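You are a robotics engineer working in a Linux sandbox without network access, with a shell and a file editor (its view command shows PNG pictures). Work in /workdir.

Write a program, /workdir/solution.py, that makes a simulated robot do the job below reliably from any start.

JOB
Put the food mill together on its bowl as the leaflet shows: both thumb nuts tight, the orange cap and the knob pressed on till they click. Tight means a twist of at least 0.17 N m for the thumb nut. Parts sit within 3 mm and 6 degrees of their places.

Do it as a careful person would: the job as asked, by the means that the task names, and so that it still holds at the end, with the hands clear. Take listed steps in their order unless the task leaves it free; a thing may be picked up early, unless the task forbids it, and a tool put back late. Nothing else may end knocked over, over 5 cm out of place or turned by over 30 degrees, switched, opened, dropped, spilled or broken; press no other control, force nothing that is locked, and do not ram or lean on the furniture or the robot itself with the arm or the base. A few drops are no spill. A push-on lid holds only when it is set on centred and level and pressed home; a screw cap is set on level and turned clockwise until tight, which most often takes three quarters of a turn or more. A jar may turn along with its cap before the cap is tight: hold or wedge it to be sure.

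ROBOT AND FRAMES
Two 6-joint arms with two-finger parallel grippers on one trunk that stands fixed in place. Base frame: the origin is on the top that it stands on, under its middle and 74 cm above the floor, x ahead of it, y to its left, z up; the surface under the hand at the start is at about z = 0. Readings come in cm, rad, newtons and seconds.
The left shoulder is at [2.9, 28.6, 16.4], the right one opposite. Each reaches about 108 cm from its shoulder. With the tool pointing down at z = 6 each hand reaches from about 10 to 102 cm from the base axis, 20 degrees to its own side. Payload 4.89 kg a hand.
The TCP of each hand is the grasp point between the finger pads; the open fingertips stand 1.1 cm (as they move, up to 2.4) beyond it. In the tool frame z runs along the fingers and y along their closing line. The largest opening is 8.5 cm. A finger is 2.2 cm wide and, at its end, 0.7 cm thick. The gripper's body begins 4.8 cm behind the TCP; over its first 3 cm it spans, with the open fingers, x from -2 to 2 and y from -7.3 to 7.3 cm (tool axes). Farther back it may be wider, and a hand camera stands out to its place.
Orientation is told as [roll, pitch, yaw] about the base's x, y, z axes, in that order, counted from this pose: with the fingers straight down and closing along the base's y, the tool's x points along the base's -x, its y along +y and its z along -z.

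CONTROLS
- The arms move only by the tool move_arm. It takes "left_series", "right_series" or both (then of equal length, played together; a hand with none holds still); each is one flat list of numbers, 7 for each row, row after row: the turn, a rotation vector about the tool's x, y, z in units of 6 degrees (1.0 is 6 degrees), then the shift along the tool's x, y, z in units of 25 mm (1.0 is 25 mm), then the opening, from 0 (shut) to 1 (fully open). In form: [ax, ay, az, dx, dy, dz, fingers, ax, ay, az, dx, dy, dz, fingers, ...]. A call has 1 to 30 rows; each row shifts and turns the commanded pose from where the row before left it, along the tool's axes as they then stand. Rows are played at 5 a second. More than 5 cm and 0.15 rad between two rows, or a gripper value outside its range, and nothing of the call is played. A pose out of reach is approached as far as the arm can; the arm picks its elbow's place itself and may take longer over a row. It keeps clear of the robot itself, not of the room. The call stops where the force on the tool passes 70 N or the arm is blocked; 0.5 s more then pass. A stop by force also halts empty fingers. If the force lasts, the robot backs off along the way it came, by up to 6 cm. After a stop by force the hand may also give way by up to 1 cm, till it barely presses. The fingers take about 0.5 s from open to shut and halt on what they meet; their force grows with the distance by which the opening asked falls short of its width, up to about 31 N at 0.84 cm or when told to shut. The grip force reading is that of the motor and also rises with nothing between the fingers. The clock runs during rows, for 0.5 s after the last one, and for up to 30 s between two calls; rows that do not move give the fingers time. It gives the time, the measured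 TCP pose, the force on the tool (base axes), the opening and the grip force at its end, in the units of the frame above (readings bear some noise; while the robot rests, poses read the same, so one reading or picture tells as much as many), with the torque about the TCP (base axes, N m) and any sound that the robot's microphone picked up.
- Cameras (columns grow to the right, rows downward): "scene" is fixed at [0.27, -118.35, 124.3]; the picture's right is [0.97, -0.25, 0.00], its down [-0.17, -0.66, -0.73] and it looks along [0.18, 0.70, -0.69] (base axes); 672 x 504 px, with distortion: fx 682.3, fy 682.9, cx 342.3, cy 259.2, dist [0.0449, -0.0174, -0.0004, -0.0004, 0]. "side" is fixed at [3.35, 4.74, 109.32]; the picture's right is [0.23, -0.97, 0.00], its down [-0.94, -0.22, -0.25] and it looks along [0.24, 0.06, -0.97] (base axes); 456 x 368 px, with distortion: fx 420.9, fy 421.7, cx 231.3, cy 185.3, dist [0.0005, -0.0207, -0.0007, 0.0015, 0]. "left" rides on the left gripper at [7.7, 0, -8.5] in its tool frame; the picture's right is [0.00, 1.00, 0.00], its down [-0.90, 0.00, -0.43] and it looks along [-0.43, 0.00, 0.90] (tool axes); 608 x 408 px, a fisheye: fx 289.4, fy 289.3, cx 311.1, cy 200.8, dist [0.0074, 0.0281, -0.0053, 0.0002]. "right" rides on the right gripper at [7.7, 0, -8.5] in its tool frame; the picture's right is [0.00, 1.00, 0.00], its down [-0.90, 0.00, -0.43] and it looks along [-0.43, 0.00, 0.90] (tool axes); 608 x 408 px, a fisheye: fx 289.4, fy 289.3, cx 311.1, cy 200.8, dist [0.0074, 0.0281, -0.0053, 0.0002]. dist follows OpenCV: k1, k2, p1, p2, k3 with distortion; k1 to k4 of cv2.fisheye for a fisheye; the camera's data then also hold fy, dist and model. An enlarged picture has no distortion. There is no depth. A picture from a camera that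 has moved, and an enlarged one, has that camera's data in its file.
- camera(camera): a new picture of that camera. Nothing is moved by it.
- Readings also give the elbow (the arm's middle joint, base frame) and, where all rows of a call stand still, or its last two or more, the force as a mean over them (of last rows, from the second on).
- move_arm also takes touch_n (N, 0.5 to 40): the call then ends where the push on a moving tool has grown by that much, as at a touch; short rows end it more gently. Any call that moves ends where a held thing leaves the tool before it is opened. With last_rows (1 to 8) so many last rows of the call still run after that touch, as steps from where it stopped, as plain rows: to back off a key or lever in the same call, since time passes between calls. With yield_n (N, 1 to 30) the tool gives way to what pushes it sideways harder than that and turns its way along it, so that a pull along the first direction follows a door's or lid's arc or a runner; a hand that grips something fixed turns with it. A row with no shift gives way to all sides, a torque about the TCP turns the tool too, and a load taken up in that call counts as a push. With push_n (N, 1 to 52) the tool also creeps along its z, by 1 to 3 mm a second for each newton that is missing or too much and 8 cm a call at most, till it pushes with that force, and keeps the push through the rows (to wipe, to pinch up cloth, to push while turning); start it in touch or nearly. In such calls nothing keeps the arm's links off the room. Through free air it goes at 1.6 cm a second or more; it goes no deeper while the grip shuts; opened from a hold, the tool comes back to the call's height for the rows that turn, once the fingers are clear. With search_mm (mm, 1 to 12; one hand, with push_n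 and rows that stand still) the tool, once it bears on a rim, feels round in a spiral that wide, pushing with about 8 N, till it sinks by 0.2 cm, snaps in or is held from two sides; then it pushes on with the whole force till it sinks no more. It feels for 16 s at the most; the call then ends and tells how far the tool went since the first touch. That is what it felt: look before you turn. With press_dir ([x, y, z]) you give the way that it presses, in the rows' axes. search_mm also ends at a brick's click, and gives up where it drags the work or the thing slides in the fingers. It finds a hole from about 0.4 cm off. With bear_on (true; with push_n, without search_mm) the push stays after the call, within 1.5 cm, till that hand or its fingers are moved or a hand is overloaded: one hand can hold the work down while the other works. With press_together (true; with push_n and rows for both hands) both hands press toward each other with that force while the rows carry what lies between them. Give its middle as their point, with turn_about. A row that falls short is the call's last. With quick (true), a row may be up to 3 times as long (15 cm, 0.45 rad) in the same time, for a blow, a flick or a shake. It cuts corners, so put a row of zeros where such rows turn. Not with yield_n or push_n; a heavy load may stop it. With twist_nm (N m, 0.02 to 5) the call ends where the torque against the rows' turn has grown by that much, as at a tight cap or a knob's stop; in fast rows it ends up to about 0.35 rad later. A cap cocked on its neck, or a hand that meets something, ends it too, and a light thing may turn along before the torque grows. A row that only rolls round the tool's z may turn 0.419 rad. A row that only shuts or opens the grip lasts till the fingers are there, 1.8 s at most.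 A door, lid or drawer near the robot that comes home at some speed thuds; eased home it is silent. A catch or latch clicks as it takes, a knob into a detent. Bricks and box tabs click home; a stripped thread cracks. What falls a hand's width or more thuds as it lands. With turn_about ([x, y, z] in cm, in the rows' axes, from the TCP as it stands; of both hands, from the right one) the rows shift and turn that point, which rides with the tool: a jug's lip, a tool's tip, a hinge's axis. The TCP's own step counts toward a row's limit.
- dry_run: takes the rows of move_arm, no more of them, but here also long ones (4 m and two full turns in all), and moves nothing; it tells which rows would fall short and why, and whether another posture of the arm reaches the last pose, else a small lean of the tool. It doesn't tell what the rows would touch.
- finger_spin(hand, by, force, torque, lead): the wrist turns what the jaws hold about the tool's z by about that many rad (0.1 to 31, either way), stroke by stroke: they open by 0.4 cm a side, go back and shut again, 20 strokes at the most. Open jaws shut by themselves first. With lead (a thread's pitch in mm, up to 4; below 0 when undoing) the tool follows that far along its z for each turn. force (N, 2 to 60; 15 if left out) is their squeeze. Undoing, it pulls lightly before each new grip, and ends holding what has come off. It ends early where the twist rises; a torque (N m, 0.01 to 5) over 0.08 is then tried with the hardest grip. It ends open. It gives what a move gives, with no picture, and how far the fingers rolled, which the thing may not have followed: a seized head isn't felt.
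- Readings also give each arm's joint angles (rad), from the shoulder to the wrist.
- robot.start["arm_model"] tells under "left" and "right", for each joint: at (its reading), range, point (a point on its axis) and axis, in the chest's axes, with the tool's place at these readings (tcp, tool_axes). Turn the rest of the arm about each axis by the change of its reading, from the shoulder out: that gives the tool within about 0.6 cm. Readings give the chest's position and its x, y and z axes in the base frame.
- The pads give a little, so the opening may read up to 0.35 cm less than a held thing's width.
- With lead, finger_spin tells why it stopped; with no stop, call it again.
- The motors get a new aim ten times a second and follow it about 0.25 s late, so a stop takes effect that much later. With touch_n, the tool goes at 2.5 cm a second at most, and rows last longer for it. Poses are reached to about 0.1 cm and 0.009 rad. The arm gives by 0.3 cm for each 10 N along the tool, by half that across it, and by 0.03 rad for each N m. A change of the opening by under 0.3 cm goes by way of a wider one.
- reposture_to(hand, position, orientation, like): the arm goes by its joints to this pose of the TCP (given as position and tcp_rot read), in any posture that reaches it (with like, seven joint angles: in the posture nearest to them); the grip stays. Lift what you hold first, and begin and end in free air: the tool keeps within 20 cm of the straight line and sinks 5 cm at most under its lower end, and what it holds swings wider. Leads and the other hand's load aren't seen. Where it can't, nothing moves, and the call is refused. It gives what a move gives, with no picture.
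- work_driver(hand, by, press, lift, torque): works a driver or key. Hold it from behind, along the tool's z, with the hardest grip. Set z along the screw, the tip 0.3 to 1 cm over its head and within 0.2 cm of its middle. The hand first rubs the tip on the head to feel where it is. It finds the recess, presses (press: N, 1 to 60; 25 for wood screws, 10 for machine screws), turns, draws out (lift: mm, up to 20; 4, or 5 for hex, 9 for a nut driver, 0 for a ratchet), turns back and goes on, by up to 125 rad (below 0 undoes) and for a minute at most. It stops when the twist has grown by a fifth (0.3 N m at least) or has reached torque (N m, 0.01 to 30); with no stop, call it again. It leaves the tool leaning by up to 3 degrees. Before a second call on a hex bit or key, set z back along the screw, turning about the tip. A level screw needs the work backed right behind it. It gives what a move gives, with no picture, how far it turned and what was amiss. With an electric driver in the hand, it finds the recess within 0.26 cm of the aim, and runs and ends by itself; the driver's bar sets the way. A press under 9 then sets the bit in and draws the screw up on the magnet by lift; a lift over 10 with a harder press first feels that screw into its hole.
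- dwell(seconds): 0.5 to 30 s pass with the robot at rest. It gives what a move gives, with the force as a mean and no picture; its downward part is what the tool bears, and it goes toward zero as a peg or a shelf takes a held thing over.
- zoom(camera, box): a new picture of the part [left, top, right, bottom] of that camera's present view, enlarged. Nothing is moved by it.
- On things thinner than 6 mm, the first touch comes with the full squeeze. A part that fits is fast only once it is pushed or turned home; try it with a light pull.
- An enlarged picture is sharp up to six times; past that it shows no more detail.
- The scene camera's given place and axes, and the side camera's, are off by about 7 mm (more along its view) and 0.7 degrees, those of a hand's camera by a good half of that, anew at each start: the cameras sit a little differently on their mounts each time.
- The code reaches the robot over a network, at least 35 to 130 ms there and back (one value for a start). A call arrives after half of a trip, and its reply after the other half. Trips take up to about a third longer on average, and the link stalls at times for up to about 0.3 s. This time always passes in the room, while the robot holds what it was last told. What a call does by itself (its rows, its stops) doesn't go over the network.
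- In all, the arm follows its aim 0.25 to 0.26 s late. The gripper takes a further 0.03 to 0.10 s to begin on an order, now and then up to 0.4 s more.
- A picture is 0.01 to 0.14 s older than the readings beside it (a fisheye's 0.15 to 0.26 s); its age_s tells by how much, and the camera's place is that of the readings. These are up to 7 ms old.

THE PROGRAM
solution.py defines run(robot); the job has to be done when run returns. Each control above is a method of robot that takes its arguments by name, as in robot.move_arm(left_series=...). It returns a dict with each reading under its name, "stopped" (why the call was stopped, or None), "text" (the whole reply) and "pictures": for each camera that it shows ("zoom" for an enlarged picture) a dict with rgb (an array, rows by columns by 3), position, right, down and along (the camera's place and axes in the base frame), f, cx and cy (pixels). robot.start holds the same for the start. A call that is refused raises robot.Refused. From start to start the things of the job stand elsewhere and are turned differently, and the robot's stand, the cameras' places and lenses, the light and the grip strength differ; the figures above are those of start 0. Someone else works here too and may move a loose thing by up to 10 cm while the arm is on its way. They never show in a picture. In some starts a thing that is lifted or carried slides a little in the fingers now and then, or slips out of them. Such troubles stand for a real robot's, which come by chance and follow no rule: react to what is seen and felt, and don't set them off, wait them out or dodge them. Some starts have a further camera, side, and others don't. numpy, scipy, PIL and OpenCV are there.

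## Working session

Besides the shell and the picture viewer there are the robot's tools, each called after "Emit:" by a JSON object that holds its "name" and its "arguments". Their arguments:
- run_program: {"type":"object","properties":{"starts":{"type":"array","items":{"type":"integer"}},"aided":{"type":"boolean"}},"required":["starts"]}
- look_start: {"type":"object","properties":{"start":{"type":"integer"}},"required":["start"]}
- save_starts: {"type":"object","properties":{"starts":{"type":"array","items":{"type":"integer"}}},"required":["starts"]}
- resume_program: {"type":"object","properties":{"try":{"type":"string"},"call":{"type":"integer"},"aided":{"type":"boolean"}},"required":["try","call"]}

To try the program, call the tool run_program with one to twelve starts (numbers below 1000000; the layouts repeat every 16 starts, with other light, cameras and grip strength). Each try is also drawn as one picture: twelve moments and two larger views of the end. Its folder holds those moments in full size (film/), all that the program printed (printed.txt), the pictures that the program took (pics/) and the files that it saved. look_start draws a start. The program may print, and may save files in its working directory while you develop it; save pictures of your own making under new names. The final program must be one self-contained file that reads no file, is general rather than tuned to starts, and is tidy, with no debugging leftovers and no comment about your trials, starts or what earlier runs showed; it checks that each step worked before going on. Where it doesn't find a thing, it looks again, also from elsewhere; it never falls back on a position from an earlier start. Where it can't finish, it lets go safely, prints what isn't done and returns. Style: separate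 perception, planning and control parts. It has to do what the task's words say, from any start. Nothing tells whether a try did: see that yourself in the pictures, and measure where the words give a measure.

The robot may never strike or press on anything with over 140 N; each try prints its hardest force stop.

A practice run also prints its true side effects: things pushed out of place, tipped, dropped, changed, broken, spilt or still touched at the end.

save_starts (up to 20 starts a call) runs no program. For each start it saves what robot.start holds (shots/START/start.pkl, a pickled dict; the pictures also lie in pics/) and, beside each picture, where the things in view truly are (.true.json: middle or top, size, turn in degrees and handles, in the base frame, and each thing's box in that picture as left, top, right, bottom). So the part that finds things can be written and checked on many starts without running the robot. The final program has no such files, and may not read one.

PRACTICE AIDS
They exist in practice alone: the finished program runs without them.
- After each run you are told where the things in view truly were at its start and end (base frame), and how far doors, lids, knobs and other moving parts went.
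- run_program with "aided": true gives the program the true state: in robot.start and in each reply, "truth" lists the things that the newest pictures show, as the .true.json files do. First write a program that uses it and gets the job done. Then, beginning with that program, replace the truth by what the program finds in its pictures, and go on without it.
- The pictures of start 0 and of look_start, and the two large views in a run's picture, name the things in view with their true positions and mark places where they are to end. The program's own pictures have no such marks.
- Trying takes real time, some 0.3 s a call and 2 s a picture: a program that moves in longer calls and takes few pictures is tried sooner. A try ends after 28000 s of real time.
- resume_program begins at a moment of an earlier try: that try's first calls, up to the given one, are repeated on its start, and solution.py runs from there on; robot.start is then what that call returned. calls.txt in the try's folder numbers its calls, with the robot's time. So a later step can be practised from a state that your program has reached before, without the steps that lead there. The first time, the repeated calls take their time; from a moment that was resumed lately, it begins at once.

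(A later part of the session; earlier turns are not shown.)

```bash
cd /workdir; cat src/s2_see.py
```

```text
# =============================================================================
# Perception: cameras, contour fitting, calibration and search
# =============================================================================

CAMERA_MOUNT = shift(7.68, 0, -8.44) @ turn(y=-0.445) @ turn(z=np.pi / 2)
TONE_MIX = np.array([[0.3, 0.5, 0.2], [1, 0, -1], [-0.5, 1, -0.5]], np.float32)
WOOD_TONE = np.array([4.7, 0.51, 0.05])


class Optics:
    """What is learnt about a hand's camera: where it sits and how the bench's wood looks in it."""

    def __init__(self):
        self.mount, self.wood = CAMERA_MOUNT, WOOD_TONE

    def balance(self, views):
        tones = np.concatenate([view.tones[::4, ::4].reshape(-1, 3) for view in views])
        wooden = (np.abs(tones - WOOD_TONE) < [1, 0.25, 0.08]).all(1)
        if wooden.any():
            self.wood = np.median(tones[wooden], 0)


class View:
    """An enlarged (pinhole) picture with the pose of the tool that took it."""

    def __init__(self, picture, tool, optics, screen, arms):
        self.rgb = np.ascontiguousarray(picture["rgb"])
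        self.f = picture["f"]
        self.centre = np.array([picture["cx"], picture["cy"]])
        self.size = np.array(self.rgb.shape[1::-1])
        self.tool, self.optics = tool, optics
        self.screen = screen  # triangles of the hand and its load
        self.arms = arms  # balls that fill the rest of the robot

    @property
    def camera(self):
        return self.tool @ self.optics.mount

    @property
    def eye(self):
        return self.camera[:3, 3]

    def project(self, points):
        local = apply(inverse(self.camera), points)
        return self.f * local[..., :2] / np.maximum(local[..., 2:], 1e-3) + self.centre

    def rays(self, pixels):
        flat = (np.asarray(pixels, float) - self.centre) / self.f
        return np.concatenate([flat, np.ones_like(flat[..., :1])], -1) @ self.camera[:3, :3].T

    def on_level(self, pixels, height):
        rays = self.rays(pixels)
        return self.eye + rays * (height - self.eye[2]) / np.minimum(rays[..., 2:], -1e-6)

    def scale(self, point):
        """Pixels for each cm at that point."""
        return self.f / max(apply(inverse(self.camera), point)[2], 1.0)

    def contains(self, pixels, border=2):
        return ((pixels >= border) & (pixels < self.size - 1 - border)).all(-1)

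    @property
    def coarse_pixels(self):
        return np.stack(np.meshgrid(*(np.arange(2, size, 4) for size in self.size)), -1)

    def enlarged(self, coarse_mask):
        return cv2.resize(coarse_mask.astype(np.uint8), self.size.tolist(), interpolation=cv2.INTER_NEAREST) > 0

    def brush(self, width):
        """A square for cv2's filters that covers so many cm of the bench."""
        side = width * self.scale(self.on_level(self.size / 2, 2.0))
        return np.ones((2 * int(side / 2) + 1,) * 2, np.uint8)

    @cached_property
    def tones(self):
        """Log brightness, red against blue, and green against both: shadows touch only the first."""
        return cv2.transform(np.log(cv2.GaussianBlur(self.rgb.astype(np.float32), (0, 0), 1) + 8), TONE_MIX)

    @cached_property
    def tints(self):
        light, red, green = cv2.split(self.tones - self.optics.wood.astype(np.float32))
        yellow = green - 0.12 * red
        dark = cv2.morphologyEx(light, cv2.MORPH_BLACKHAT, self.brush(4.5)) > 0.45
        return {"wood": (np.abs(red) < 0.25) & (np.abs(yellow) < 0.035),
                "cream": (np.abs(red + 0.1) < 0.3) & (yellow > 0.035) & (yellow < 0.18) & (light > -0.8),
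                "green": (yellow > 0.18) & (red < 0.3),
                "orange": (red > 0.4) & (green < 0.3),
                "grey": (np.abs(red + 0.47) < 0.185) & (green < 0.03) & (light > -0.65),
                "blue": (red < -0.62) & (green < 0.05),
                "black": dark & (green < 0.1) & (red < 0.25)}

    def tinted(self, part):
        return np.any([self.tints[tint] for tint in part.tints], 0)

    def silhouette(self, triangles):
        a, b, c = apply(inverse(self.camera), triangles).transpose(1, 0, 2)
        shown = ((np.cross(b - a, c - a) * a).sum(1) < 0) & (np.min([a, b, c], 0)[:, 2] > 1)
        mask = np.zeros(self.size[::-1], np.uint8)
        for corners in np.round(8 * self.project(triangles[shown])).astype(np.int32):
            cv2.fillConvexPoly(mask, corners, 1, shift=3)
        return mask

    @cached_property
    def past_arms(self):
        """The pixels that no arm covers."""
        rays = unit(self.rays(self.coarse_pixels))
        towards = self.arms[:, :3] - self.eye
        sine = np.minimum((self.arms[:, 3] + 0.8) / np.linalg.norm(towards, axis=1), 1)
        return self.enlarged((rays @ unit(towards).T < np.sqrt(1 - sine ** 2)).all(-1))

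    @cached_property
    def past_robot(self):
        return self.past_arms & (cv2.dilate(self.silhouette(self.screen), self.brush(0.8)) == 0)


def sample(image, pixels, beyond=None):
    """The image's values at the pixels. Outside it they are `beyond`, or else those of its border."""
    flat = np.asarray(pixels, np.float32).reshape(-1, 2)
    rows = np.pad(flat, ((0, -len(flat) % 1024), (0, 0))).reshape(-1, 1024, 2)
    border = cv2.BORDER_REPLICATE if beyond is None else cv2.BORDER_CONSTANT
    values = cv2.remap(np.asarray(image, np.float32), rows, None, cv2.INTER_LINEAR, None, border, beyond or 0)
    return values.reshape(-1, *image.shape[2:])[:len(flat)].reshape(pixels.shape[:-1] + image.shape[2:])


def hidden(view, points, triangles, slack=0.015):
    """Which points lie behind one of the triangles (all in the base frame)."""
    corners = apply(inverse(view.camera), triangles)
    local = apply(inverse(view.camera), points)
    a, b, c = corners.transpose(1, 0, 2)
    normal = np.cross(b - a, c - a)
    reach = np.einsum("ij,ij->i", normal, a)
    front = reach < -1e-9
    a, b, c, normal, reach = a[front], b[front], c[front], normal[front], reach[front]
    rays = unit(local)
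    inside = np.ones((len(points), len(a)), bool)
    for first, second in ((a, b), (b, c), (c, a)):
        inside &= rays @ unit(np.cross(second, first)).T > 2e-5
    point, face = np.nonzero(inside)
    depth = reach[face] / np.einsum("ij,ij->i", rays[point], normal[face])
    behind = np.zeros(len(points), bool)
    behind[point[depth < np.linalg.norm(local[point], axis=1) - slack]] = True
    return behind


class Outline:
    """The contour points of a mesh that one view shows, in the mesh's own frame."""

    def __init__(self, mesh, frame, view, others=(), count=400):
        self.view = view
        eye = apply(inverse(frame), view.eye)
        spacing = max(3 / view.scale(apply(frame, mesh.middle)), 6 * np.ptp(mesh.edges) / count)
        edge, share = mesh.contour(eye, spacing)
        along = mesh.edges[edge, 1] - mesh.edges[edge, 0]
        points = mesh.edges[edge, 0] + share[:, None] * along
        world = apply(frame, points)
        sight = world.mean(0) - view.eye
        in_line = [other.triangles for other in others if np.linalg.norm(np.cross(other.middle - view.eye, unit(sight)))
                   < other.part.mesh.radius + mesh.radius]
        triangles = np.concatenate([apply(frame, mesh.triangles), view.screen, *in_line])
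        pixels = view.project(world)
        shown = view.contains(pixels, 4) & (sample(view.past_arms, pixels) > 0.5) & ~hidden(view, world, triangles)
        self.points, self.edge, self.share = points[shown], edge[shown], share[shown]
        ahead = view.project(apply(frame, self.points + 0.01 * unit(along[shown])))
        self.along = unit(ahead - self.pixels(frame))
        self.across = self.along[:, ::-1] * [1, -1]

    def pixels(self, frame):
        return self.view.project(apply(frame, self.points))

    def find_edges(self, frame, reach, weights, keep=4):
        """Looks across the contour for edges: their offsets in pixels and their strengths."""
        self.anchor = self.pixels(frame)
        offsets = np.arange(-reach - 2, reach + 3)
        pixels = (self.anchor[:, None, None] + offsets[:, None, None] * self.across[:, None, None]
                  + np.array([-2, 0, 2])[:, None] * self.along[:, None, None])
        profile = sample(self.view.tones, pixels).mean(2)
        slope = np.linalg.norm((profile[:, 2:] - profile[:, :-2]) * weights, axis=-1)
        left, middle, right = slope[:, :-2], slope[:, 1:-1], slope[:, 2:]
        peaks = np.where((middle >= left) & (middle > right), middle, 0)
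        place = offsets[2:-2] + 0.5 * (left - right) / np.minimum(left - 2 * middle + right, -1e-9)
        best = np.argsort(-peaks, axis=1)[:, :keep]
        strength = np.take_along_axis(peaks, best, 1)
        self.strength = strength ** 2 / (strength ** 2 + 0.07 ** 2)
        self.strength *= np.sqrt(strength / (strength.max(1, keepdims=True, initial=0) + 1e-9))
        self.found = np.where(strength > 0, np.take_along_axis(place, best, 1), 0)

    def offsets(self, frame):
        return ((self.pixels(frame) - self.anchor) * self.across).sum(1)

    def match(self, frame, width):
        """For each point, the miss to its likeliest edge and the weight that this deserves."""
        miss = self.found - self.offsets(frame)[:, None]
        weight = self.strength * np.exp(-0.5 * (miss / width) ** 2)
        best = weight.argmax(1)[:, None]
        return np.take_along_axis(miss, best, 1)[:, 0], np.take_along_axis(weight, best, 1)[:, 0]


def nudged(frame, step, basis):
    """The pose after a shift and a small turn, both given in the basis frame."""
    return basis @ shift(*step[:3]) @ turn(*step[3:6]) @ inverse(basis) @ frame


def track(part, placing, spread, views, reach, others=()):
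    """Finds the parameters of `placing(parameters, view)` that lay the part's contours on edges.

    `spread` is their uncertainty about zero, `reach` is how far the edges are looked for,
    and `others` are things that may hide some of it.
    Also returns, for each view, the share of the contour that was found.
    """
    spread = np.asarray(spread, float)
    step = np.zeros(len(spread))
    for span in (reach, reach / 2.5, 0.0):
        tracked = []
        for view in views:
            frame = placing(step, view)
            outline = Outline(part.mesh, frame, view, others)
            if len(outline.points) >= 8:
                window = max(5, int(span * view.scale(apply(frame, part.mesh.middle))))
                outline.find_edges(frame, window, (0.6, 2, 3) if part.tints[0] in ("green", "orange") else (1, 2, 2))
                slope = [outline.offsets(placing(step + probe, view)) / 1e-4 for probe in 1e-4 * np.eye(len(step))]
                tracked.append((outline, window, np.transpose(slope)))
        for narrowing in (0.7, 0.7, 0.5, 0.5, 0.35, 0.35, 0.3, 0.3):
            normal, pull = np.diag(spread ** -2.0), -step / spread ** 2
            for outline, window, slope in tracked:
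                miss, weight = outline.match(placing(step, outline.view), narrowing * window)
                weight = weight * 25 / len(miss)
                normal += slope.T @ (slope * weight[:, None])
                pull += slope.T @ (weight * miss)
            step = step + np.linalg.solve(normal, pull)
    shares = {o.view: o.match(placing(step, o.view), 2.0)[1].mean() for o, _, _ in tracked}
    return step, np.array([shares.get(view, 0.0) for view in views])


def fit_pose(part, guess, views, spread, reach=0.4, others=(), basis=None):
    """The part's pose in the views, and the share of its contour that each of them shows.

    The spread is along and about the axes of the basis, or else the base's, at the part's middle.
    """
    if basis is None:
        basis = pose(apply(guess, part.mesh.middle))
    step, shares = track(part, lambda step, _: nudged(guess, step, basis), spread, views, reach, others)
    return nudged(guess, step, basis), shares


def fit_best(part, guesses, views, spread, enough=0.7, **options):
    """The best of the fits from several guesses, the likeliest first, and its mean share."""
    best = None, -1.0
    for guess in guesses:
        frame, shares = fit_pose(part, guess, views, spread, **options)
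        if shares.mean() > best[1] + 0.03:
            best = frame, shares.mean()
        if best[1] > enough:
            break
    return best


def fit_mount(bowl, views):
    """Where the camera sits on the hand, where the bowl stands, and the share of its contour found."""
    def mount_at(step):
        return CAMERA_MOUNT @ shift(*step[:3]) @ turn(*step[3:6])

    best = None, None, -1.0
    for first in np.array([(0, 0, 0), *np.diag([0.5, 0.5, 0.7])[::-1], *np.diag([-0.5, -0.5, -0.7])[::-1]]):
        offset = np.pad(first, (0, 3))

        def placing(step, view):
            camera = view.tool @ mount_at(offset + step[:6])
            return view.camera @ inverse(camera) @ shift(*step[6:]) @ bowl

        step, shares = track(BOWL, placing, [0.4, 0.4, 0.4, 0.01, 0.01, 0.01, 1, 1, 0.02], views, reach=1.0)
        if shares.mean() > best[2]:
            best = mount_at(offset + step[:6]), shift(*step[6:]) @ bowl, shares.mean()
        if best[2] > 0.7:
            break
    return best


class Search:
    """Finds parts by their colour and shape in those pixels of the views that nothing else explains."""

    UNKNOWN = 0.35  # the worth of a pixel that cannot be seen
    LEAST_SCORE = 0.45

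    def __init__(self, views, room, known=(), floor=0.0):
        self.views, self.known, self.floor = views, [], floor
        self.open = {view: view.past_robot & room.bench_in(view) for view in views}
        for thing in known:
            self.explain(thing)

    def explain(self, thing):
        self.known.append(thing)
        for view in self.views if thing.part not in TRAYS else ():
            covered = cv2.dilate(view.silhouette(thing.triangles), view.brush(0.8)) > 0
            self.open[view] &= ~(covered & view.tinted(thing.part))

    def seeds(self, part):
        """The middles of those patches of the part's colour that are large enough."""
        patches = []
        for view in self.views:
            mask = (view.tints[part.tints[0]] & self.open[view]).astype(np.uint8)
            mask = cv2.morphologyEx(mask, cv2.MORPH_OPEN, view.brush(0.45))
            _, _, stats, middles = cv2.connectedComponentsWithStats(mask)
            for count, point in zip(stats[1:, 4], view.on_level(middles[1:], part.mesh.cloud[:, 2].mean() + self.floor + part.level)):
                share = count / view.scale(point) ** 2 / part.mesh.radius ** 2
                if share > 0.12:
                    patches.append((abs(np.log(share / 1.5)), point))
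        seeds = []
        for _, point in sorted(patches, key=lambda patch: patch[0]):
            if all(np.linalg.norm(point - seed) > 0.6 * part.mesh.radius for seed in seeds):
                seeds.append(point)
        return seeds[:20]

    def align(self, part, rest, seed, evidence):
        """Poses near the seed that lie in that way and cover the most of the part's colour.

        There is one for each quarter turn, since a part can look much the same turned round.
        """
        x, y, z = apply(rest, part.mesh.landmarks).T
        step = part.mesh.radius / 7

        def best(place, offsets, yaws):
            trials = np.array(list(itertools.product(place[0] + offsets, place[1] + offsets, [part.level], yaws)))
            cos, sin = np.cos(trials[:, 3:]), np.sin(trials[:, 3:])
            points = np.stack([cos * x - sin * y, sin * x + cos * y, z + 0 * cos], -1) + trials[:, None, :3]
            worth = sum(sample(image, view.project(points), self.UNKNOWN).mean(1) for view, image in evidence)
            return trials[np.argmax(worth)]

        period = 2 * np.pi if np.sin(lean_of(rest)) > 0.3 else part.period * (part.period > 1)
        frames = []
        for yaws in np.array_split(np.arange(0, period + 0.01, 0.08), max(round(2 * period / np.pi), 1)):
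            start = seed - apply(turn(z=yaws.mean()) @ rest, part.mesh.cloud.mean(0))
            place = best(start, np.arange(-5, 6) * step, yaws[::2])
            for fineness in (0.6, 0.3, 0.15):
                place = best(place, np.arange(-2, 3) * fineness * step, yaws)
            frames.append(upright(place[:3], place[3]) @ rest)
        return frames

    def polish(self, part, frame, rest, views):
        """The pose that fits the contours while the part stays on the bench, and its score."""
        reach = 0.3 + part.mesh.radius / 12
        frame, shares = fit_pose(part, frame, views, part.spread, reach, self.known)
        level = frame[2, 3] - rest[2, 3]
        if not -0.15 < level < 0.6 + part.level:
            frame = shift(z=np.clip(level, 0, 0.3 + part.level) - level) @ frame
            frame, shares = fit_pose(part, frame, views, part.spread * [1, 1, 0.01, 1, 1, 1], reach, self.known)
        share = np.average(shares, weights=shares + 1e-9)
        if part is HOPPER:
            handle = apply(frame, HANDLE)
            share *= 0.6 + 0.4 * max(sample(view.tints["green"], view.project(handle), 0) for view in views)
        likelihood = 1.0 if lean_of(rest) < 0.1 else 0.85
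        return likelihood * share * np.sqrt(max(self.agreement(part, frame, views), 0)), frame

    def agreement(self, part, frame, views):
        """How much more of the part's colour is inside its silhouettes than round them."""
        counts = np.zeros((2, 2))
        for view in views:
            inside = view.silhouette(apply(frame, part.mesh.triangles))
            around = cv2.dilate(inside, view.brush(1.0 + 0.1 * part.mesh.radius)) - inside
            tinted = view.tinted(part)
            for count, area in zip(counts, (inside, around)):
                area = (area > 0) & self.open[view]
                count += np.array([tinted[area].sum(), area.sum()]) / view.scale(frame[:3, 3]) ** 2
        inside, around = counts[:, 0] / (counts[:, 1] + 0.1 * part.mesh.radius ** 2)
        return inside - around

    def showing(self, point, radius):
        """Up to four views that show the most of what is round the point."""
        probes = point + radius * np.concatenate([ring(0.7, 0, sides=8), [[0, 0, 0]]])
        shares = [sample(self.open[view], view.project(probes), 0).mean() for view in self.views]
        ranks = np.argsort([-share * view.scale(point) for share, view in zip(shares, self.views)])
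        return [self.views[rank] for rank in ranks[:4] if shares[rank] > 0.25]

    def candidates(self, part, near):
        """Scored poses of the part, best first. Other ways to lie are tried if it is not found standing."""
        seeds = [seed for seed in self.seeds(part) if near is None or np.linalg.norm((seed - near)[:2]) < 15]
        images = {view: cv2.blur(np.where(self.open[view], view.tinted(part), self.UNKNOWN).astype(np.float32),
                                 view.brush(0.1 * part.mesh.radius).shape) for view in self.views}
        found = []
        for seed in seeds:
            views = self.showing(seed, part.mesh.radius)
            here = [(0.0, None)]
            for rest in (np.eye(4), *part.other_rests) if views else ():
                rest = shift(z=self.floor) @ rest
                frames = self.align(part, rest, seed, [(view, images[view]) for view in views])
                rough = [self.agreement(part, frame, views) for frame in frames]
                here += [self.polish(part, frame, rest, views) for frame, agreement in zip(frames, rough)
                         if agreement > max(0.25, 0.75 * max(rough))]
                if not 0 < max(score for score, _ in here) < 0.6:
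                    break
            found.append(max(here, key=lambda entry: entry[0]))
        return sorted((entry for entry in found if entry[0] > self.LEAST_SCORE), key=lambda entry: -entry[0])

    def find(self, things, near=None):
        """Gives each thing its likeliest pose, or None. Things that look alike share out the patches."""
        def looks(thing):
            return thing.part in TRAYS, -round(thing.part.mesh.radius / 1.3 - 0.4), thing.part.tints

        for _, alike in itertools.groupby(sorted(things, key=looks), looks):
            alike = list(alike)
            options = {part: self.candidates(part, near)[:4] + [(0.0, None)] for part in {t.part for t in alike}}

            def worth(choice):
                places = [frame[:2, 3] for _, frame in choice if frame is not None]
                apart = all(np.linalg.norm(a - b) > 1.8 for a, b in itertools.combinations(places, 2))
                return apart * sum(score for score, _ in choice)

            for thing, (score, frame) in zip(alike, max(itertools.product(*(options[t.part] for t in alike)), key=worth)):
                thing.pose, thing.score = frame, score
                if frame is not None:
                    self.explain(thing)


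class Room:
    """The fixed surroundings. Until they are measured, they are taken to be close."""

    SILL_DEPTH, SILL_HEIGHTS = 22.5, (35.0, 39.0)
    LEAFLET_SIZE, LEAFLET_LEAN = (42.0, 32.7), 0.625

    def __init__(self):
        self.back, self.left, self.right = 62.0, 62.0, -60.0
        self.clutter = 10.0  # how high things that are not yet found may stand
        self.leaflet = None  # the middle of its foot edge, with x pointing to the wall

    def measure(self, views):
        """Finds the walls and the leaflet from where the bench's wood ends."""
        xs, ys = np.arange(0, 100, 0.5), np.arange(-60, 100, 0.5)
        cells = np.stack([*np.meshgrid(xs, ys), np.zeros((len(ys), len(xs)))], -1)
        wood = np.zeros(cells.shape[:2], np.uint8)
        for view in views:
            wooden = view.tints["wood"] & (view.tones[..., 0] > view.optics.wood[0] - 1.3)
            seen = sample(wooden & view.past_robot, view.project(cells), 0) > 0.5
            wood |= cv2.morphologyEx(seen.astype(np.uint8), cv2.MORPH_OPEN, np.ones((3, 3)))
        if wood.mean() < 0.1:
            raise Trouble("the bench is not in view")
        self.back = xs[wood.sum(0) > 16].max()
        self.left = ys[wood.sum(1) > 12].max()
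        half = self.LEAFLET_SIZE[0] / 2
        front, sides = np.linspace(-half, half, 40), np.linspace(0, 10, 15)
        edge = np.array([(0, y, -1, 0) for y in front] + [(x, s * half, 0, s) for x in sides for s in (-1, 1)])
        trials = np.array(list(itertools.product(np.arange(self.back - 28, self.back - 14, 0.5),
                                                 np.arange(-25, 35, 0.5), np.radians(np.arange(-6, 7)))))
        score = 0
        for outward, worth in ((0.6, 1), (1.8, 0.5), (-0.6, -2), (-3, -2)):
            points = (edge[:, :2] + outward * edge[:, 2:]) @ [1, 1j] * np.exp(1j * trials[:, 2:])
            points += trials[:, :1] + 1j * trials[:, 1:2]
            score += worth * sample(wood, 2 * np.stack([points.real - xs[0], points.imag - ys[0]], -1)).mean(1)
        x, y, yaw = trials[np.argmax(score)]
        self.leaflet = upright((x, y, 0), yaw)

    def bench_in(self, view):
        """The pixels whose rays reach the free part of the bench."""
        pixels = view.coarse_pixels
        x, y, _ = np.moveaxis(view.on_level(pixels, 0), -1, 0)
        free = (x > 0) & (x < self.back - 0.5) & (y < self.left - 0.5) & (y > -62) & ((x > 9) | (np.abs(y) > 6.5))
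        face = inverse(self.leaflet @ turn(y=self.LEAFLET_LEAN))
        eye, rays = apply(face, view.eye), view.rays(pixels) @ face[:3, :3].T
        hit = eye - rays * eye[0] / np.maximum(rays[..., :1], 1e-6)
        free &= (np.abs(hit[..., 1]) > self.LEAFLET_SIZE[0] / 2 + 1.5) | (hit[..., 2] < -0.7)
        return view.enlarged(free)

    def boxes(self):
        """Frames with the lower and upper corners of the solid boxes in them."""
        far, base = 300, np.eye(4)
        boxes = [(base, (-far, -far, -far), (far, far, self.clutter)),
                 (base, (self.back - 0.5, -far, 0), (far, far, far)),
                 (base, (-far, self.left - 1, 0), (far, far, far)),
                 (base, (-far, -far, 0), (far, self.right, 9)),
                 (base, (self.back - self.SILL_DEPTH, -far, self.SILL_HEIGHTS[0]), (far, far, self.SILL_HEIGHTS[1])),
                 (base, (-far, -6, 0), (9, 6, 11)), (base, (-far, -4, 0), (3, 4, far))]
        width, length = self.LEAFLET_SIZE
        if self.leaflet is None:
            foot, width = shift(x=self.back - self.SILL_DEPTH), far
        else:
            foot = self.leaflet
        face = foot @ turn(y=self.LEAFLET_LEAN)
        return boxes + [(face, (-0.3, -width / 2 - 0.5, 0), (20, width / 2 + 0.5, length + 0.5))]
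```

```bash
cd /workdir; ls dev; cat dev/ed.py dev/build.py dev/traces.py dev/sum.sh dev/t.sh dev/par.sh; cat dev/sim.py
```

```text
an1.py
ba1.py
base.py
build.py
c1.py
c2.py
c3.py
calls.py
ctx.py
d1.py
d2.py
d3.py
d4.py
d5.py
d6.py
dry.py
e1.py
e2.py
e3.py
e4.py
e5.py
ed.py
f1.py
f2.py
f3.py
f4.py
fitdims.py
held.py
lib.py
loc.py
mk.py
mk0.py
mont.py
mounts.pkl
moves.py
par.sh
pics.py
plan1.py
plan2.py
pr.sh
q.py
rect.py
right0.npy
room.py
shots.py
sim.py
stats.pkl
stats.py
sum.sh
t.sh
t1.py
tr.sh
trace.py
traces.py
why.py
wrap.py
x1.py
x_dry.py
y1.py
y2.py
y3.py
y4.py
y5.py
y6.py
y7.py
y8.py
y9.py
z1.py
G='src/s1_geom.py'; T='src/s1b_parts.py'; S='src/s2_see.py'; P='src/s3_plan.py'; C='src/s4_ctrl.py'; J='src/s5_job.py'
def sub(f,a,b):
    s=open(f).read(); assert s.count(a)==1,(f,a,s.count(a)); open(f,'w').write(s.replace(a,b))
def cut(f,a,b,new):
    s=open(f).read(); assert s.count(a)==1,(f,a,s.count(a)); i=s.index(a); j=s.index(b,i+1) if b else len(s); open(f,'w').write(s[:i]+new+s[j:])
import glob,sys
src=''.join(open(f).read() for f in sorted(glob.glob('/workdir/src/s*.py')))
if 'final' not in sys.argv:
    src+=open('/workdir/dev/wrap.py').read()+'\nTRACES='+repr(open('/workdir/dev/traces.py').read())+'\n'+open('/workdir/dev/trace.py').read()
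    for f in sys.argv[1:]: src+='\n'+open(f).read()
open('/workdir/solution.py','w').write(src)
compile(src,'solution.py','exec')
def F(h): return 'F%s'%np.round(REC.last[h.side+'_wrist_force'],1)
traced(Bench,'calibrate',lambda b,h,v:err(inverse(CAMERA_MOUNT)@h.optics.mount)+' '+thing_state(b.bowl))
traced(Bench,'take_stock',lambda b,*a:'room %.1f %.1f %.1f\n    '%(b.room.back,b.room.left,b.room.right)+'\n    '.join(thing_state(t) for t in b.things+b.trays),True)
traced(Bench,'locate',lambda b,h,t:thing_state(t))
traced(Bench,'glance',lambda b,h,p,**k:thing_state(b.hopper if b.mounted else b.bowl))
traced(Bench,'inspect',lambda b,h,*ts:' | '.join(thing_state(t) for t in {b.hopper,*ts}))
traced(Handling,'pick',lambda s,h,t,*a:load_state(h),True)
traced(Handling,'watch_load',lambda h:load_state(h))
traced(Handling,'set_down',None,True)
traced(Job,'choose_layout',lambda j:'%s %.0f'%(j.holder.side,np.degrees(j.mill_yaw)))
traced(Job,'put_on',None,True)
traced(Job,'hold_handle',lambda j:'w%.2f %s %s'%(j.holder.width,F(j.holder),thing_state(j.bench.hopper)))
traced(Job,'line_up',lambda j,h,g:load_state(h))
traced(Job,'insert',lambda j,h,g:load_state(h))
traced(Job,'thread_takes')
traced(Job,'press_on',None,True)
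traced(Job,'return_to')
traced(Job,'free_hands',None,True)
traced(Job,'check',lambda j,h,*ts:' | '.join(err(inverse(t.host.pose@t.seat)@t.pose) for t in ts))
traced(Hand,'feel_down',lambda h,*a,**k:'z%.2f %s '%(h.pose[2,3],F(h))+(show(h.pose@h.held_at) if h.held else '')+' '+' '.join(h.sounds))
traced(Hand,'press',lambda h,*a,**k:'z%.2f %s '%(h.pose[2,3],F(h))+' '.join(h.sounds))
traced(Hand,'spin',lambda h,*a,**k:'z%.2f %s'%(h.pose[2,3],REC.last.get('fingers rolled')))
# usage: sum.sh <run prefix>; troubles and retries of each start
for d in $(ls -d /workdir/runs/${1}* | sort -V); do echo "== $(basename $d) $(tail -1 $d/printed.txt) feel_downs $(grep -c feel_down $d/trace.txt) stock $(grep -c '> take_stock' $d/trace.txt) setdowns $(grep -c '> set_down' $d/trace.txt) $(grep -o 'choose_layout() -> None.*' $d/trace.txt | cut -c25- | tr '\n' ' ')"; grep -E 'PRINT|pop' $d/trace.txt | grep -v 'PRINT calls' | cut -c1-${W:-160} | head -${N:-8}; done
# usage: t.sh run start from to [width]
awk -v a=$3 -v b=$4 '/^#/{n=substr($1,2)+0; if(n>=a&&n<=b)print}' /workdir/runs/$(printf %03d $1)_start$2/trace.txt | grep -v "sight(\|[0-9] > \|free_hands\|PRINT" | sed -E 's/ t[0-9]+ / /; s/lean\(/l(/g; s/ -> None//; s/(pick|insert)\(.*yaw [-0-9.]+(,\.)?\)/\1/; s/line_up\(.*\) -> /line_up /; s/ (dyaw|tilt|sc) ?/ \1/g; s/feel_down/fd/' | cut -c1-${5:-150}
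cd /workdir; s=$1; shift; (python3 $s $@ 32 33 34 35 36 37 38 39 > /tmp/a.txt 2>&1 &  python3 $s $@ 40 41 42 43 44 45 46 47 > /tmp/b.txt 2>&1; wait); cat /tmp/a.txt /tmp/b.txt
"""Kinematic stand-in for the robot with perfect perception, to test the planner and the logic."""
exec(open('/workdir/dev/plan1.py').read().split('if __name__')[0]); exec(open('/workdir/dev/why.py').read())
import traceback,os
NL=int(os.environ.get('NL',14))
class W: pass
def near(part,frame):
    m=apply(frame,part.mesh.middle); c=[t for t in W.true if t.part is part]
    t=min(c,key=lambda t:np.linalg.norm(t.middle-m)); return t,np.linalg.norm(t.middle-m)
def like(t,guess):
    """true pose, with the symmetry nearest to the guess"""
    p=t.part.period or 0.02; ks=[t.pose@turn(z=k) for k in np.arange(0,6.28,p)]
    return min(ks,key=lambda f:np.abs(f-guess).sum())
def noisy(f,part,s=0.04): return shift(*W.rng.normal(size=3)*s)@f
def fit_pose(part,guess,views,spread,reach=.4,others=(),basis=None):
    t,d=near(part,guess)
    return (noisy(like(t,guess),part),np.full(len(views),.8)) if d<1.3 else (guess,np.full(len(views),.1))
def fit_mount(bowl,views): return CAMERA_MOUNT,W.true[0].pose.copy(),.8
class Search:
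    def __init__(s,views,room,known=(),floor=0): s.known=list(known); s.floor=floor
    def candidates(s,part,n): return [(.8,noisy(t.pose,part)) for t in W.true if t.part is part and np.linalg.norm(t.middle-n)<3]
    def agreement(s,*a): return .9
    def find(s,things,near_=None):
        used=[near(k.part,k.pose)[0] for k in s.known]
        for th in things:
            c=[t for t in W.true if t.part is th.part and t not in used and t.raised==(s.floor>0)]
            th.pose=noisy(c[0].pose,th.part,.12) if c else None; used+=c[:1]
Room.measure=lambda s,v:s.__dict__.update(back=W.room.back,left=W.room.left,leaflet=W.room.leaflet)
Optics.balance=lambda s,v:None
class V: pass
def look(h,point,radius,pause=.5,at_load=False):
    v=V(); v.tool=h.pose; v.eye=(h.pose@CAMERA_MOUNT)[:3,3]; v.optics=h.optics; W.pics+=1; W.calls+=1+bool(pause); return v
Hand.look=look
def log(*a): W.out.append(' '.join(map(str,a)))
def print(*a,**k):
    if k: return __builtins__.print(*a,**k)
    log('P:',*a)
def tspace(h,skip=()):
    return Space(h.arm,W.room,[t for t in W.true if t not in skip and t not in W.held.values()],np.concatenate(h.other.balls))
def drop_spot(t,centre,reach,rest):
    others=np.concatenate([apply(o.pose,o.part.mesh.cloud) for o in W.true if o is not t]); 
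    solid=np.concatenate([(lambda c:c[c[:,2]>.55] if o.part in TRAYS else c[c[:,2]<5 if t.part.mesh.high[2]<4 else c[:,2]<99])(apply(o.pose,o.part.mesh.cloud)) for o in W.true if o is not t])
    tree=cKDTree(solid[:,:2])
    for k in range(3000):
        p=centre[:2]+W.rng.uniform(-1,1,2)*(reach+k/200); f=upright([*p,0],W.rng.uniform(0,6.28))@rest; c=apply(f,t.part.mesh.cloud[::5])
        if tree.query(c[:,:2])[0].min()>1.0 and c[:,0].max()<W.room.back-22 and c[:,0].min()>10 and c[:,1].min()>-45 and c[:,1].max()<W.room.left-5:
            for o in W.true[-2:]:
                if (np.abs(apply(inverse(o.pose),f[:3,3])[:2])<o.part.mesh.high[:2]).all(): f=shift(z=.4)@f
            return f
    return t.pose
def floor_of(h,t):
    """height of the held thing's origin at which it touches"""
    job=W.job; b=job.bench; th=h.held or W.nut
    host=near(th.host.part,th.host.pose)[0] if th.host.pose is not None else None
    if host is not None:
        seat=host.pose@th.seat
        if np.linalg.norm(seat[:2,3]-t.pose[:2,3])<.6: return seat[2,3]+(.55 if t.part is NUT else 0)
    return t.pose[2,3]-apply(t.pose,t.part.mesh.cloud)[:,2].min()
def play(h,tools,**o):
    W.calls+=-(-len(tools)//30); W.rows+=len(tools); b=W.job.bench
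    for a,c in zip([h.pose,*tools],tools):
        s=inverse(a)@c
        assert np.linalg.norm(s[:3,3])<5 and np.linalg.norm(turn_vector(s))<(.419 if np.linalg.norm(turn_vector(s)[:2])<.01 else .15),'row too long'
    t=W.held.get(h); caller=traceback.extract_stack(limit=4); names=[f.name for f in caller]
    if abs(h.opening-h.width)>.01:
        if h.opening>h.width or not t and h not in W.grips:
            W.held.pop(h,None); W.grips.pop(h,None); t=None; h.width=max(h.opening,0); 
            if h.opening<.1:
                for x in W.true[:-2]:
                    q=apply(inverse(h.pose)@x.pose,x.part.mesh.cloud); m=(abs(q[:,0])<1.1)&(abs(q[:,1])<W.last.get(h,4)/2)&(q[:,2]<fingertip(x.part.width))&(q[:,2]>-3)
                    if m.sum()>1:
                        h.width=max(np.ptp(q[m,1]),.3)
                        if 'hold_handle' in names: W.grips[h]=x
                        else:
                            x.pose=h.pose@shift(y=-(q[m,1].max()+q[m,1].min())/2)@inverse(h.pose)@x.pose
                            t=W.held[h]=x; W.at[h]=inverse(h.pose)@x.pose; W.slip[h]=W.rng.random()<W.pslip
                        break
            W.last[h]=h.width
    stopped=None; poses=[]
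    if 'push_n' in o:
        if not t: b.sounds.append('snap')
        h.pose=tools[-1]; 
        if t: t.pose=h.pose@W.at[h]; W.threaded=True
        return None
    if 'thread_takes' in names: return 'touch'
    if 'feel_down' in names and not t: return 'touch'
    for tool in tools:
        if t:
            t.pose=tool@W.at[h]
            if 'feel_down' in names and t.pose[2,3]<(z:=floor_of(h,t)):
                tool=shift(z=z-t.pose[2,3])@tool; t.pose=tool@W.at[h]; stopped='touch'
        poses.append(tool)
        if stopped: break
    if len(tools)>3 or 'line' in names:
        sp=tspace(h); g=sp.gaps(np.array(poses),h.width,apply(W.at[h],t.part.mesh.landmarks) if t and 'follow' in names else None)
        if g.min()<(0 if 'follow' in names else -.2): log('HIT %.1f'%g.min(),names[:3],h.side,why(sp,poses[g.argmin()],h.width))
    h.pose=shift(*W.rng.normal(size=3)*.03)@poses[-1] if np.abs(poses[-1]-h.pose).max()>1e-6 and not stopped else poses[-1]
    if t: t.pose=h.pose@W.at[h]
    if t and W.slip[h] and W.rng.random()<.5 and ('pick' in names or 'follow' in names) and 'set_opening' not in names:
        rests=[np.eye(4),*t.part.other_rests]; k=W.rng.integers(len(rests)); log('slip',t.part.name,k)
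        t.pose=drop_spot(t,t.middle,5,rests[k]); del W.held[h]; h.width=0; h.check_grip({})
    return stopped
Hand.play=play
def spin(h,by,torque):
    t=W.held.pop(h,None) or near(NUT,h.pose)[0]; t.pose[2,3]=12.8; h.width=h.opening=3.55; W.calls+=1
    g=tspace(h,[t]).gaps(h.arm.tools(np.array([[*h.pose[:3,3],0,0,r] for r in np.linspace(-2.9,2.9,13)])),3.6)
    if g.min()<-.3: log('spin gap %.1f'%g.min())
    return True
Hand.spin=spin
_reach=Handling.reach
def reach(s,h,th,g,v):
    if W.rng.random()<W.pmove and not s.bench.on_mill(th):
        t=near(th.part,th.pose)[0]
        if lean_of(t.pose)<.2: t.pose=drop_spot(t,t.middle,7,np.eye(4)); log('moved',t.part.name)
    return _reach(s,h,th,g,v)
Handling.reach=reach
_pg=plan_grip
def plan_grip(space,thing,pitches=None):
    r=_pg(space,thing,pitches)
    if os.environ.get('V')=='2' and not np.isfinite(r.cost):
        g,_=grips_on(thing.part,pitches or (PITCHES if lean_of(thing.pose)<1 else (45,-45,60,-60,90,-90,115,-115)),True); tl=(thing.pose@g).reshape(-1,4,4)
        gp=np.min([space.gaps(tl@shift(z=-k),thing.part.width+FINGER_PLAY) for k in (0,stand_off(thing.part))],0); k=gp.argmax()
        log('nogrip',show(thing.pose),'%.2f'%gp[k],why(space,tl[k],thing.part.width+FINGER_PLAY))
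    return r
_pr=plan_rests
def plan_rests(space,part,grip,taken,near):
    if os.environ.get('V'): log('rests',part.name,show(grip),show(taken),bench_gap(grip,part),near.round(),why(space,shift(30,-20,0)@grip,part.width+FINGER_PLAY))
    return _pr(space,part,grip,taken,near)
_route=plan_route
def plan_route(*a):
    t=time.time()
    try: return _route(*a)
    except Trouble as e:
        log('route:',e,[f.name for f in traceback.extract_stack(limit=5)][:3],why(a[0],a[1],a[3]),'->',why(a[0],a[2],a[3])); raise
    finally:
        if time.time()-t>4: log('slow route %.0f'%(time.time()-t))
def simulate(s,seed,pslip,pmove):
    global RANDOM
    RANDOM=np.random.default_rng(0)
    src=fake(s); W.true=src.bench.things+src.bench.trays; W.room=src.bench.room; W.room.right=-60
    W.rng=np.random.default_rng(seed*100+s); W.out=[]; W.held={}; W.grips={}; W.at={}; W.slip={}; W.last={}; W.pics=W.calls=W.rows=0; W.pslip,W.pmove=pslip,pmove
    if pmove and W.rng.random()<.3: W.true[0].pose=drop_spot(W.true[0],W.true[0].middle,7,np.eye(4)); log('bowl',W.true[0].middle.round())
    rb=src.bench.left.robot; job=W.job=Job(rb); t0=time.time(); _J=globals()['Job']
    globals()['Job']=lambda r:job
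    try: run(rb)
    except Exception: log(traceback.format_exc()[-700:])
    globals()['Job']=_J
    __builtins__.print('== %d/%d calls %d pics %d rows %d cpu %.0f %s %.0f'%(s%16,seed,W.calls,W.pics,W.rows,time.time()-t0,job.holder and job.holder.side,np.degrees(job.mill_yaw or 0)),*[l[:260] for l in W.out if 'assembled' not in l][:NL],W.out[-1][:80] if len(W.out)>NL else '',sep='\n  ',flush=True)
if __name__=='__main__':
    seed,ps,pm=int(sys.argv[1]),float(sys.argv[2]),float(sys.argv[3])
    for s in sys.argv[4:]: simulate(int(s),seed,ps,pm)
```

```bash
cd /workdir; cat dev/dry.py dev/plan1.py dev/why.py dev/x_dry.py; cat dev/trace.py dev/wrap.py
```

```text
exec(open('/workdir/dev/lib.py').read())
D=pickle.load(open('/workdir/runs/031_start5/dry.pkl','rb')); st=loadlog('/workdir/runs/031_start5')[0][2]
arms={s:Arm(np.add(st['chest position'],st['arm_model'][s]['point'][0])) for s in('left','right')}
OK={s:[] for s in arms}; BAD={s:[] for s in arms}; WHY={s:[] for s in arms}
for side,tools,text,other in D:
    m=re.search(r'\(row (\d+): ([^;]*); short by ([\d.]+) cm and ([\d.]+)',text)
    k=int(m.group(1))-1 if m else 30
    OK[side]+=list(tools[max(k-4,0):k])
    if m and 'other arm' not in m.group(2): BAD[side].append(tools[k]); WHY[side].append(m.group(2)[8:13])
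def feats(arm,tools):
    tools=np.array(tools); (up,fore,joint,hand),ok=arm.balls(tools,4.0)
    centre,link,wrist,elbow,inw,_=arm.skeleton(tools[:,:3,3],tools[:,:3,2])
    A={'w1':joint[:,:4],'w2':joint[:,4:8],'w3':joint[:,8:],'fing':hand[:,:-5],'body':hand[:,-5:-3],'cam':hand[:,-3:-1],'back':hand[:,-1:]}
    B={'ped':up[:,:3],'sh':up[:,3:6],'up':up[:,6:16],'elb':up[:,16:],'fore':fore}
    f={a+'-'+b:ball_gaps(A[a],B[b]) for a in A for b in B if not (a in('w1','w2') and b=='fore')}
    allb=np.concatenate([up[:,9:],fore,joint,hand],1)
    for n,(low,high) in {'trunk1':((-300,-6,0),(9,6,11)),'trunk2':((-300,-4,0),(3,4,300))}.items():
        be=np.maximum(np.array(low)-allb[...,:3],allb[...,:3]-high); f[n]=(np.linalg.norm(np.maximum(be,0),axis=-1)+np.minimum(be.max(-1),0)-allb[...,3]).min(1)
    f['reach']=np.linalg.norm(wrist-arm.base,axis=1)-15
    f['link']=np.linalg.norm(np.cross(tools[:,:3,2],inw),axis=1)*10
    f['span']=np.hypot(*(centre-arm.base)[:,:2].T)-13.4
    e=elbow-arm.base; ah=np.cross(inw*-np.sign(arm.base[1]),UP); f['rise']=10*(3.2-np.arctan2(e[:,2],(e*ah).sum(1))%6.283)
    return f
def both(X): 
    fs=[feats(arms[s],X[s]) for s in arms]; return {k:np.concatenate([f[k] for f in fs]) for k in fs[0]}
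ok,bad=both(OK),both(BAD); why=np.array(WHY['left']+WHY['right'])
if __name__=='__main__':
    left=np.ones(len(why),bool)
    for _ in range(10):
        lim={k:np.percentile(ok[k],0.3) for k in ok}; k=max(ok,key=lambda k:(left&(bad[k]<lim[k]+.7)).sum()); hit=left&(bad[k]<lim[k]+.7)
        print(k,'ok min %.1f p.3 %.1f'%(ok[k].min(),lim[k]),'explains',hit.sum(),'left',(left&~hit).sum()); left&=~hit
    for i in np.flatnonzero(left)[:25]: print(why[i],[(k,round(float(bad[k][i]),1)) for k in sorted(bad,key=lambda k:bad[k][i])[:5]])
exec(open('/workdir/dev/lib.py').read())
def fake(s):
    rb=Replay(loadlog([d for d in SURVEYS if int(d[-2:])%16==s%16][0])); job=Job(rb); b=job.bench; tr=truths(s)
    if s%16==9:
        lg=pickle.load(open('/workdir/runs/029_start25/log.pkl','rb')); T={}
        for n,k,r in lg[:50]:
            for name in {t['name'] for t in r.get('truth') or []}:
                new=[t for t in r['truth'] if t['name']==name]
                if len(new)>=len(T.get(name,[])): T[name]=new
        tr=[(NAMES[n],tpose(t)) for n,ts in T.items() if n in NAMES for t in ts]
    for t in b.things+b.trays:
        ps=[p for q,p in tr if q is t.part]; t.pose=ps[-1 if t is b.things[7] else 0] if ps else None
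    tray=b.trays[1].pose; b.room.back,b.room.left=tray[0,3]+36,tray[1,3]+90; b.room.clutter=0
    t=[t for t in shots.truth(s%16) if 'leaflet' in t['name']][0]; b.room.leaflet=upright([*t['centre'][:2],0],np.radians(t['yaw']+90))@shift(x=-9.65)
    b.room.right=min(t.middle[1]-t.part.mesh.radius for t in b.standing())-9
    for h in b.hands: h.pose=b.parking(h)
    return job
if __name__=="__main__":
  for s in map(int,sys.argv[1:]):
    job=fake(s); b=job.bench; t0=time.time(); job.choose_layout(); out=[]
    head='%d t%.0f %s yaw %.0f grip %d'%(s%16,time.time()-t0,job.holder.side,np.degrees(job.mill_yaw),np.argmin([abs(g-job.handle_grip).sum() for g in HANDLE_GRIPS]))
    for t in b.things[1:]:
        c,h,tr=min(((lambda x:(x.cost,h,x))(job.transfer(h,t)) for h in job.workers(t)),key=lambda e:e[0])
        o='%s %s%.0f'%(t.part.name.split()[-1][:4],h.side[0],c)
        if not np.isfinite(c): o+='(stage %s)'%['%.0f'%plan_grip(job.spaces(h,HOPPER)[0],t).cost for h in b.hands]
        out.append(o); t.pose=job.seat_of(t); t.seated=True
    print(head,' '.join(out),'t%.0f'%(time.time()-t0),flush=True)
def why(space,tool,width):
    (u,f,j,h),ok=space.arm.balls(tool[None],width); bulk=np.concatenate([j,h[:,h[0,:,3]>1.2]],1)
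    allb=np.concatenate([u[:,9:],f,j],1); g=space.gaps_of(allb)[0]; gh=space.gaps_of(h)[0]
    return 'ok%d roll%.1f arm %.1f@%s hand %.2f@%s self %.1f %.1f other %.1f'%(ok[0],space.arm.states(tool[None])[0,5],g.min()-.5,allb[0,g.argmin()].round(),gh.min(),h[0,gh.argmin()].round(1),ball_gaps(bulk,u)[0]-1,ball_gaps(bulk[:,j.shape[1]:],f)[0]-1,ball_gaps(np.concatenate([u[:,-6:],f,bulk],1),space.other_arm[None])[0]-2)

def _run(robot):
    b=Bench(robot); rng=np.random.default_rng(1); out=[]
    for h in b.hands: h.line(shift(x=min(27-h.pose[0,3],0))@h.pose,stride=4)
    for h in b.hands: b.park(h)
    for n in range(900):
        h=b.hands[n%2]; arm=h.arm; side=np.sign(arm.base[1]); s0=arm.states(h.pose[None])[0]
        st=rng.uniform([2,-15,1.5,-.85,-.85,-2.9],[45,55,32,.85,.85,2.9],(200,6)); st[:,1]*=side
        st=st[np.hypot(st[:,3],st[:,4])<.9]
        (up,fore,joint,hand),ok=arm.balls(arm.tools(st),4.0); bulk=np.concatenate([joint,hand],1)
        g=np.minimum(ball_gaps(bulk,up),ball_gaps(hand,fore))
        c=st[ok&(g<rng.uniform(-2,3))&(g>-5)]
        if not len(c): continue
        goal=c[0]; mid=goal.copy()
        if n%4>1: mid=goal+rng.normal(size=6)*[6,6,3,.15,.15,1]; mid[5]=np.clip(mid[5],-2.9,2.9); mid[3:5]*=min(1,.88/np.hypot(*mid[3:5])); mid[2]=max(mid[2],3)
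        else: mid=(s0+goal)/2
        states=np.concatenate([np.linspace(s0,mid,13)[1:],np.linspace(mid,goal,19)[1:]]); tools=arm.tools(states)
        steps=[inverse(a)@c for a,c in zip([h.pose,*tools],tools)]
        rows=[[*turn_vector(s)/np.radians(6),*s[:3,3]/2.5,4/8.54] for s in steps]
        try: r=robot.dry_run(**{h.side+'_series':np.ravel(rows).tolist()}); text=r['text']
        except robot.Refused as e: text='REFUSED %s'%e
        out.append((h.side,tools,text,h.other.pose))
    pickle.dump(out,open('dry.pkl','wb'))

# ---- tracing ----
NAMES={'puree bowl':BOWL,'mill hopper':HOPPER,'sieve disc':SIEVE,'mill paddle':PADDLE,'spacer sleeve':SLEEVE,'bridge bar':BRIDGE,'thumb nut':NUT,'mill crank':CRANK,'shaft cap':CAP,'crank knob':KNOB,'hopper tray':LARGE_TRAY,'crank tray':SMALL_TRAY}
TRACE=open('trace.txt','w')
def say(*a):
    print('#%d t%.0f'%(len(REC.log)-1,REC.last['time']),*a,file=TRACE,flush=True)
def vs_truth(part,frame):
    if frame is None: return 'None'
    ts=[t for n,p in NAMES.items() if p is part for t in REC.truth.get(n,[])]
    m=apply(frame,part.mesh.middle)
    if not ts: return show(frame)
    t=min(ts,key=lambda t:np.linalg.norm(np.array(t['centre'])-m))
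    return show(frame)+' err[%.2f %.2f %.2f] dyaw %.1f tilt %.1f'%(*(m-t['centre']),np.degrees(wrap(yaw_of(frame)-np.radians(t['yaw']),part.period or 1e-9)),t['tilt'])
def brief(x):
    if isinstance(x,Hand): return x.side
    if isinstance(x,Thing): return x.part.name
    if isinstance(x,Part): return x.name
    if isinstance(x,np.ndarray) and x.shape==(4,4): return show(x)
    if isinstance(x,(float,np.floating)): return '%.2f'%x
    if isinstance(x,(bool,np.bool_,int,str,type(None))): return str(x)[:60]
    if isinstance(x,tuple): return '('+' '.join(map(brief,x))+')'
    return '.'
def traced(cls,name,after=None,enter=False):
    raw=cls.__dict__.get(name)
    if raw is None: return
    static=isinstance(raw,staticmethod); f=raw.__func__ if static else raw
    def g(*a,**k):
        head=name+'('+','.join(brief(x) for x in (a if static else a[1:]))+')'
        if enter: say('>',head)
        try: r=f(*a,**k)
        except Trouble as e:
            say('!',head,e); raise
        say(head,'->',brief(r),after(*a,**k) if after else '')
        return r
    setattr(cls,name,staticmethod(g) if static else g)
def thing_state(t): return '%s %s sc%.2f'%(t.part.name,vs_truth(t.part,t.pose),t.score)
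def load_state(h): return 'w%.2f held %s'%(h.width,vs_truth(h.held.part,h.pose@h.held_at)) if h.held else 'w%.2f'%h.width
exec(TRACES)
_print=print
def print(*a,**k):
    if 'file' in k or str(a[0]).startswith(('calls','Not done','The mill','Traceback')) or 'Error' in str(a[0]): _print(*a,**k)
    if 'file' not in k: say('PRINT',*a)


# ---- development wrapper ----
import pickle, time, traceback, resource
np.set_printoptions(precision=3, suppress=True, linewidth=170)
def show(T): return '['+' '.join('%.2f'%x for x in T[:3,3])+'] lean(%.1f %.1f) yaw %.1f'%(*np.degrees(T[:2,2]),np.degrees(yaw_of(T)))
def err(T): return 'd[%.3f %.3f %.3f] r[%.2f %.2f %.2f]'%(*T[:3,3],*np.degrees(turn_vector(T)))
def pack(r):
    r=dict(r)
    if r.get('pictures'):
        r['pictures']={k:dict(p,rgb=None) for k,p in r['pictures'].items()}
    return r
class Recorder:
    def __init__(s,robot):
        s._r=robot; s.start=robot.start; s.Refused=robot.Refused; s.log=[('start',{},pack(robot.start))]; s.last=robot.start; s.truth={}; s.note(robot.start); s.pics=0
    def note(s,r):
        for n in {t['name'] for t in r.get('truth',[]) or []}: s.truth[n]=[t for t in r['truth'] if t['name']==n]
    def __getattr__(s,name):
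        def call(**k):
            r=getattr(s._r,name)(**k); s.log.append((name,k,pack(r))); s.note(r)
            if 'time' in r: s.last=r
            if r.get('pictures'): s.pics+=1
            if r.get('heard'): say('HEARD',r['heard'])
            if r.get('stopped') and not any(w in r['stopped'] for w in ('as much as was asked','twist')): say('STOPPED',name,r['stopped'])
            return r
        return call
_run=run
def run(robot):
    global REC
    REC=rec=Recorder(robot); t=time.process_time(); w=time.time()
    try: _run(rec)
    except Exception: print(traceback.format_exc()[-900:])
    finally:
        pickle.dump(rec.log,open('log.pkl','wb')); print('calls',len(rec.log),'pics',rec.pics,'cpu %.0f'%(time.process_time()-t),'wall %.0f'%(time.time()-w),'MB',resource.getrusage(0).ru_maxrss//1024)
```

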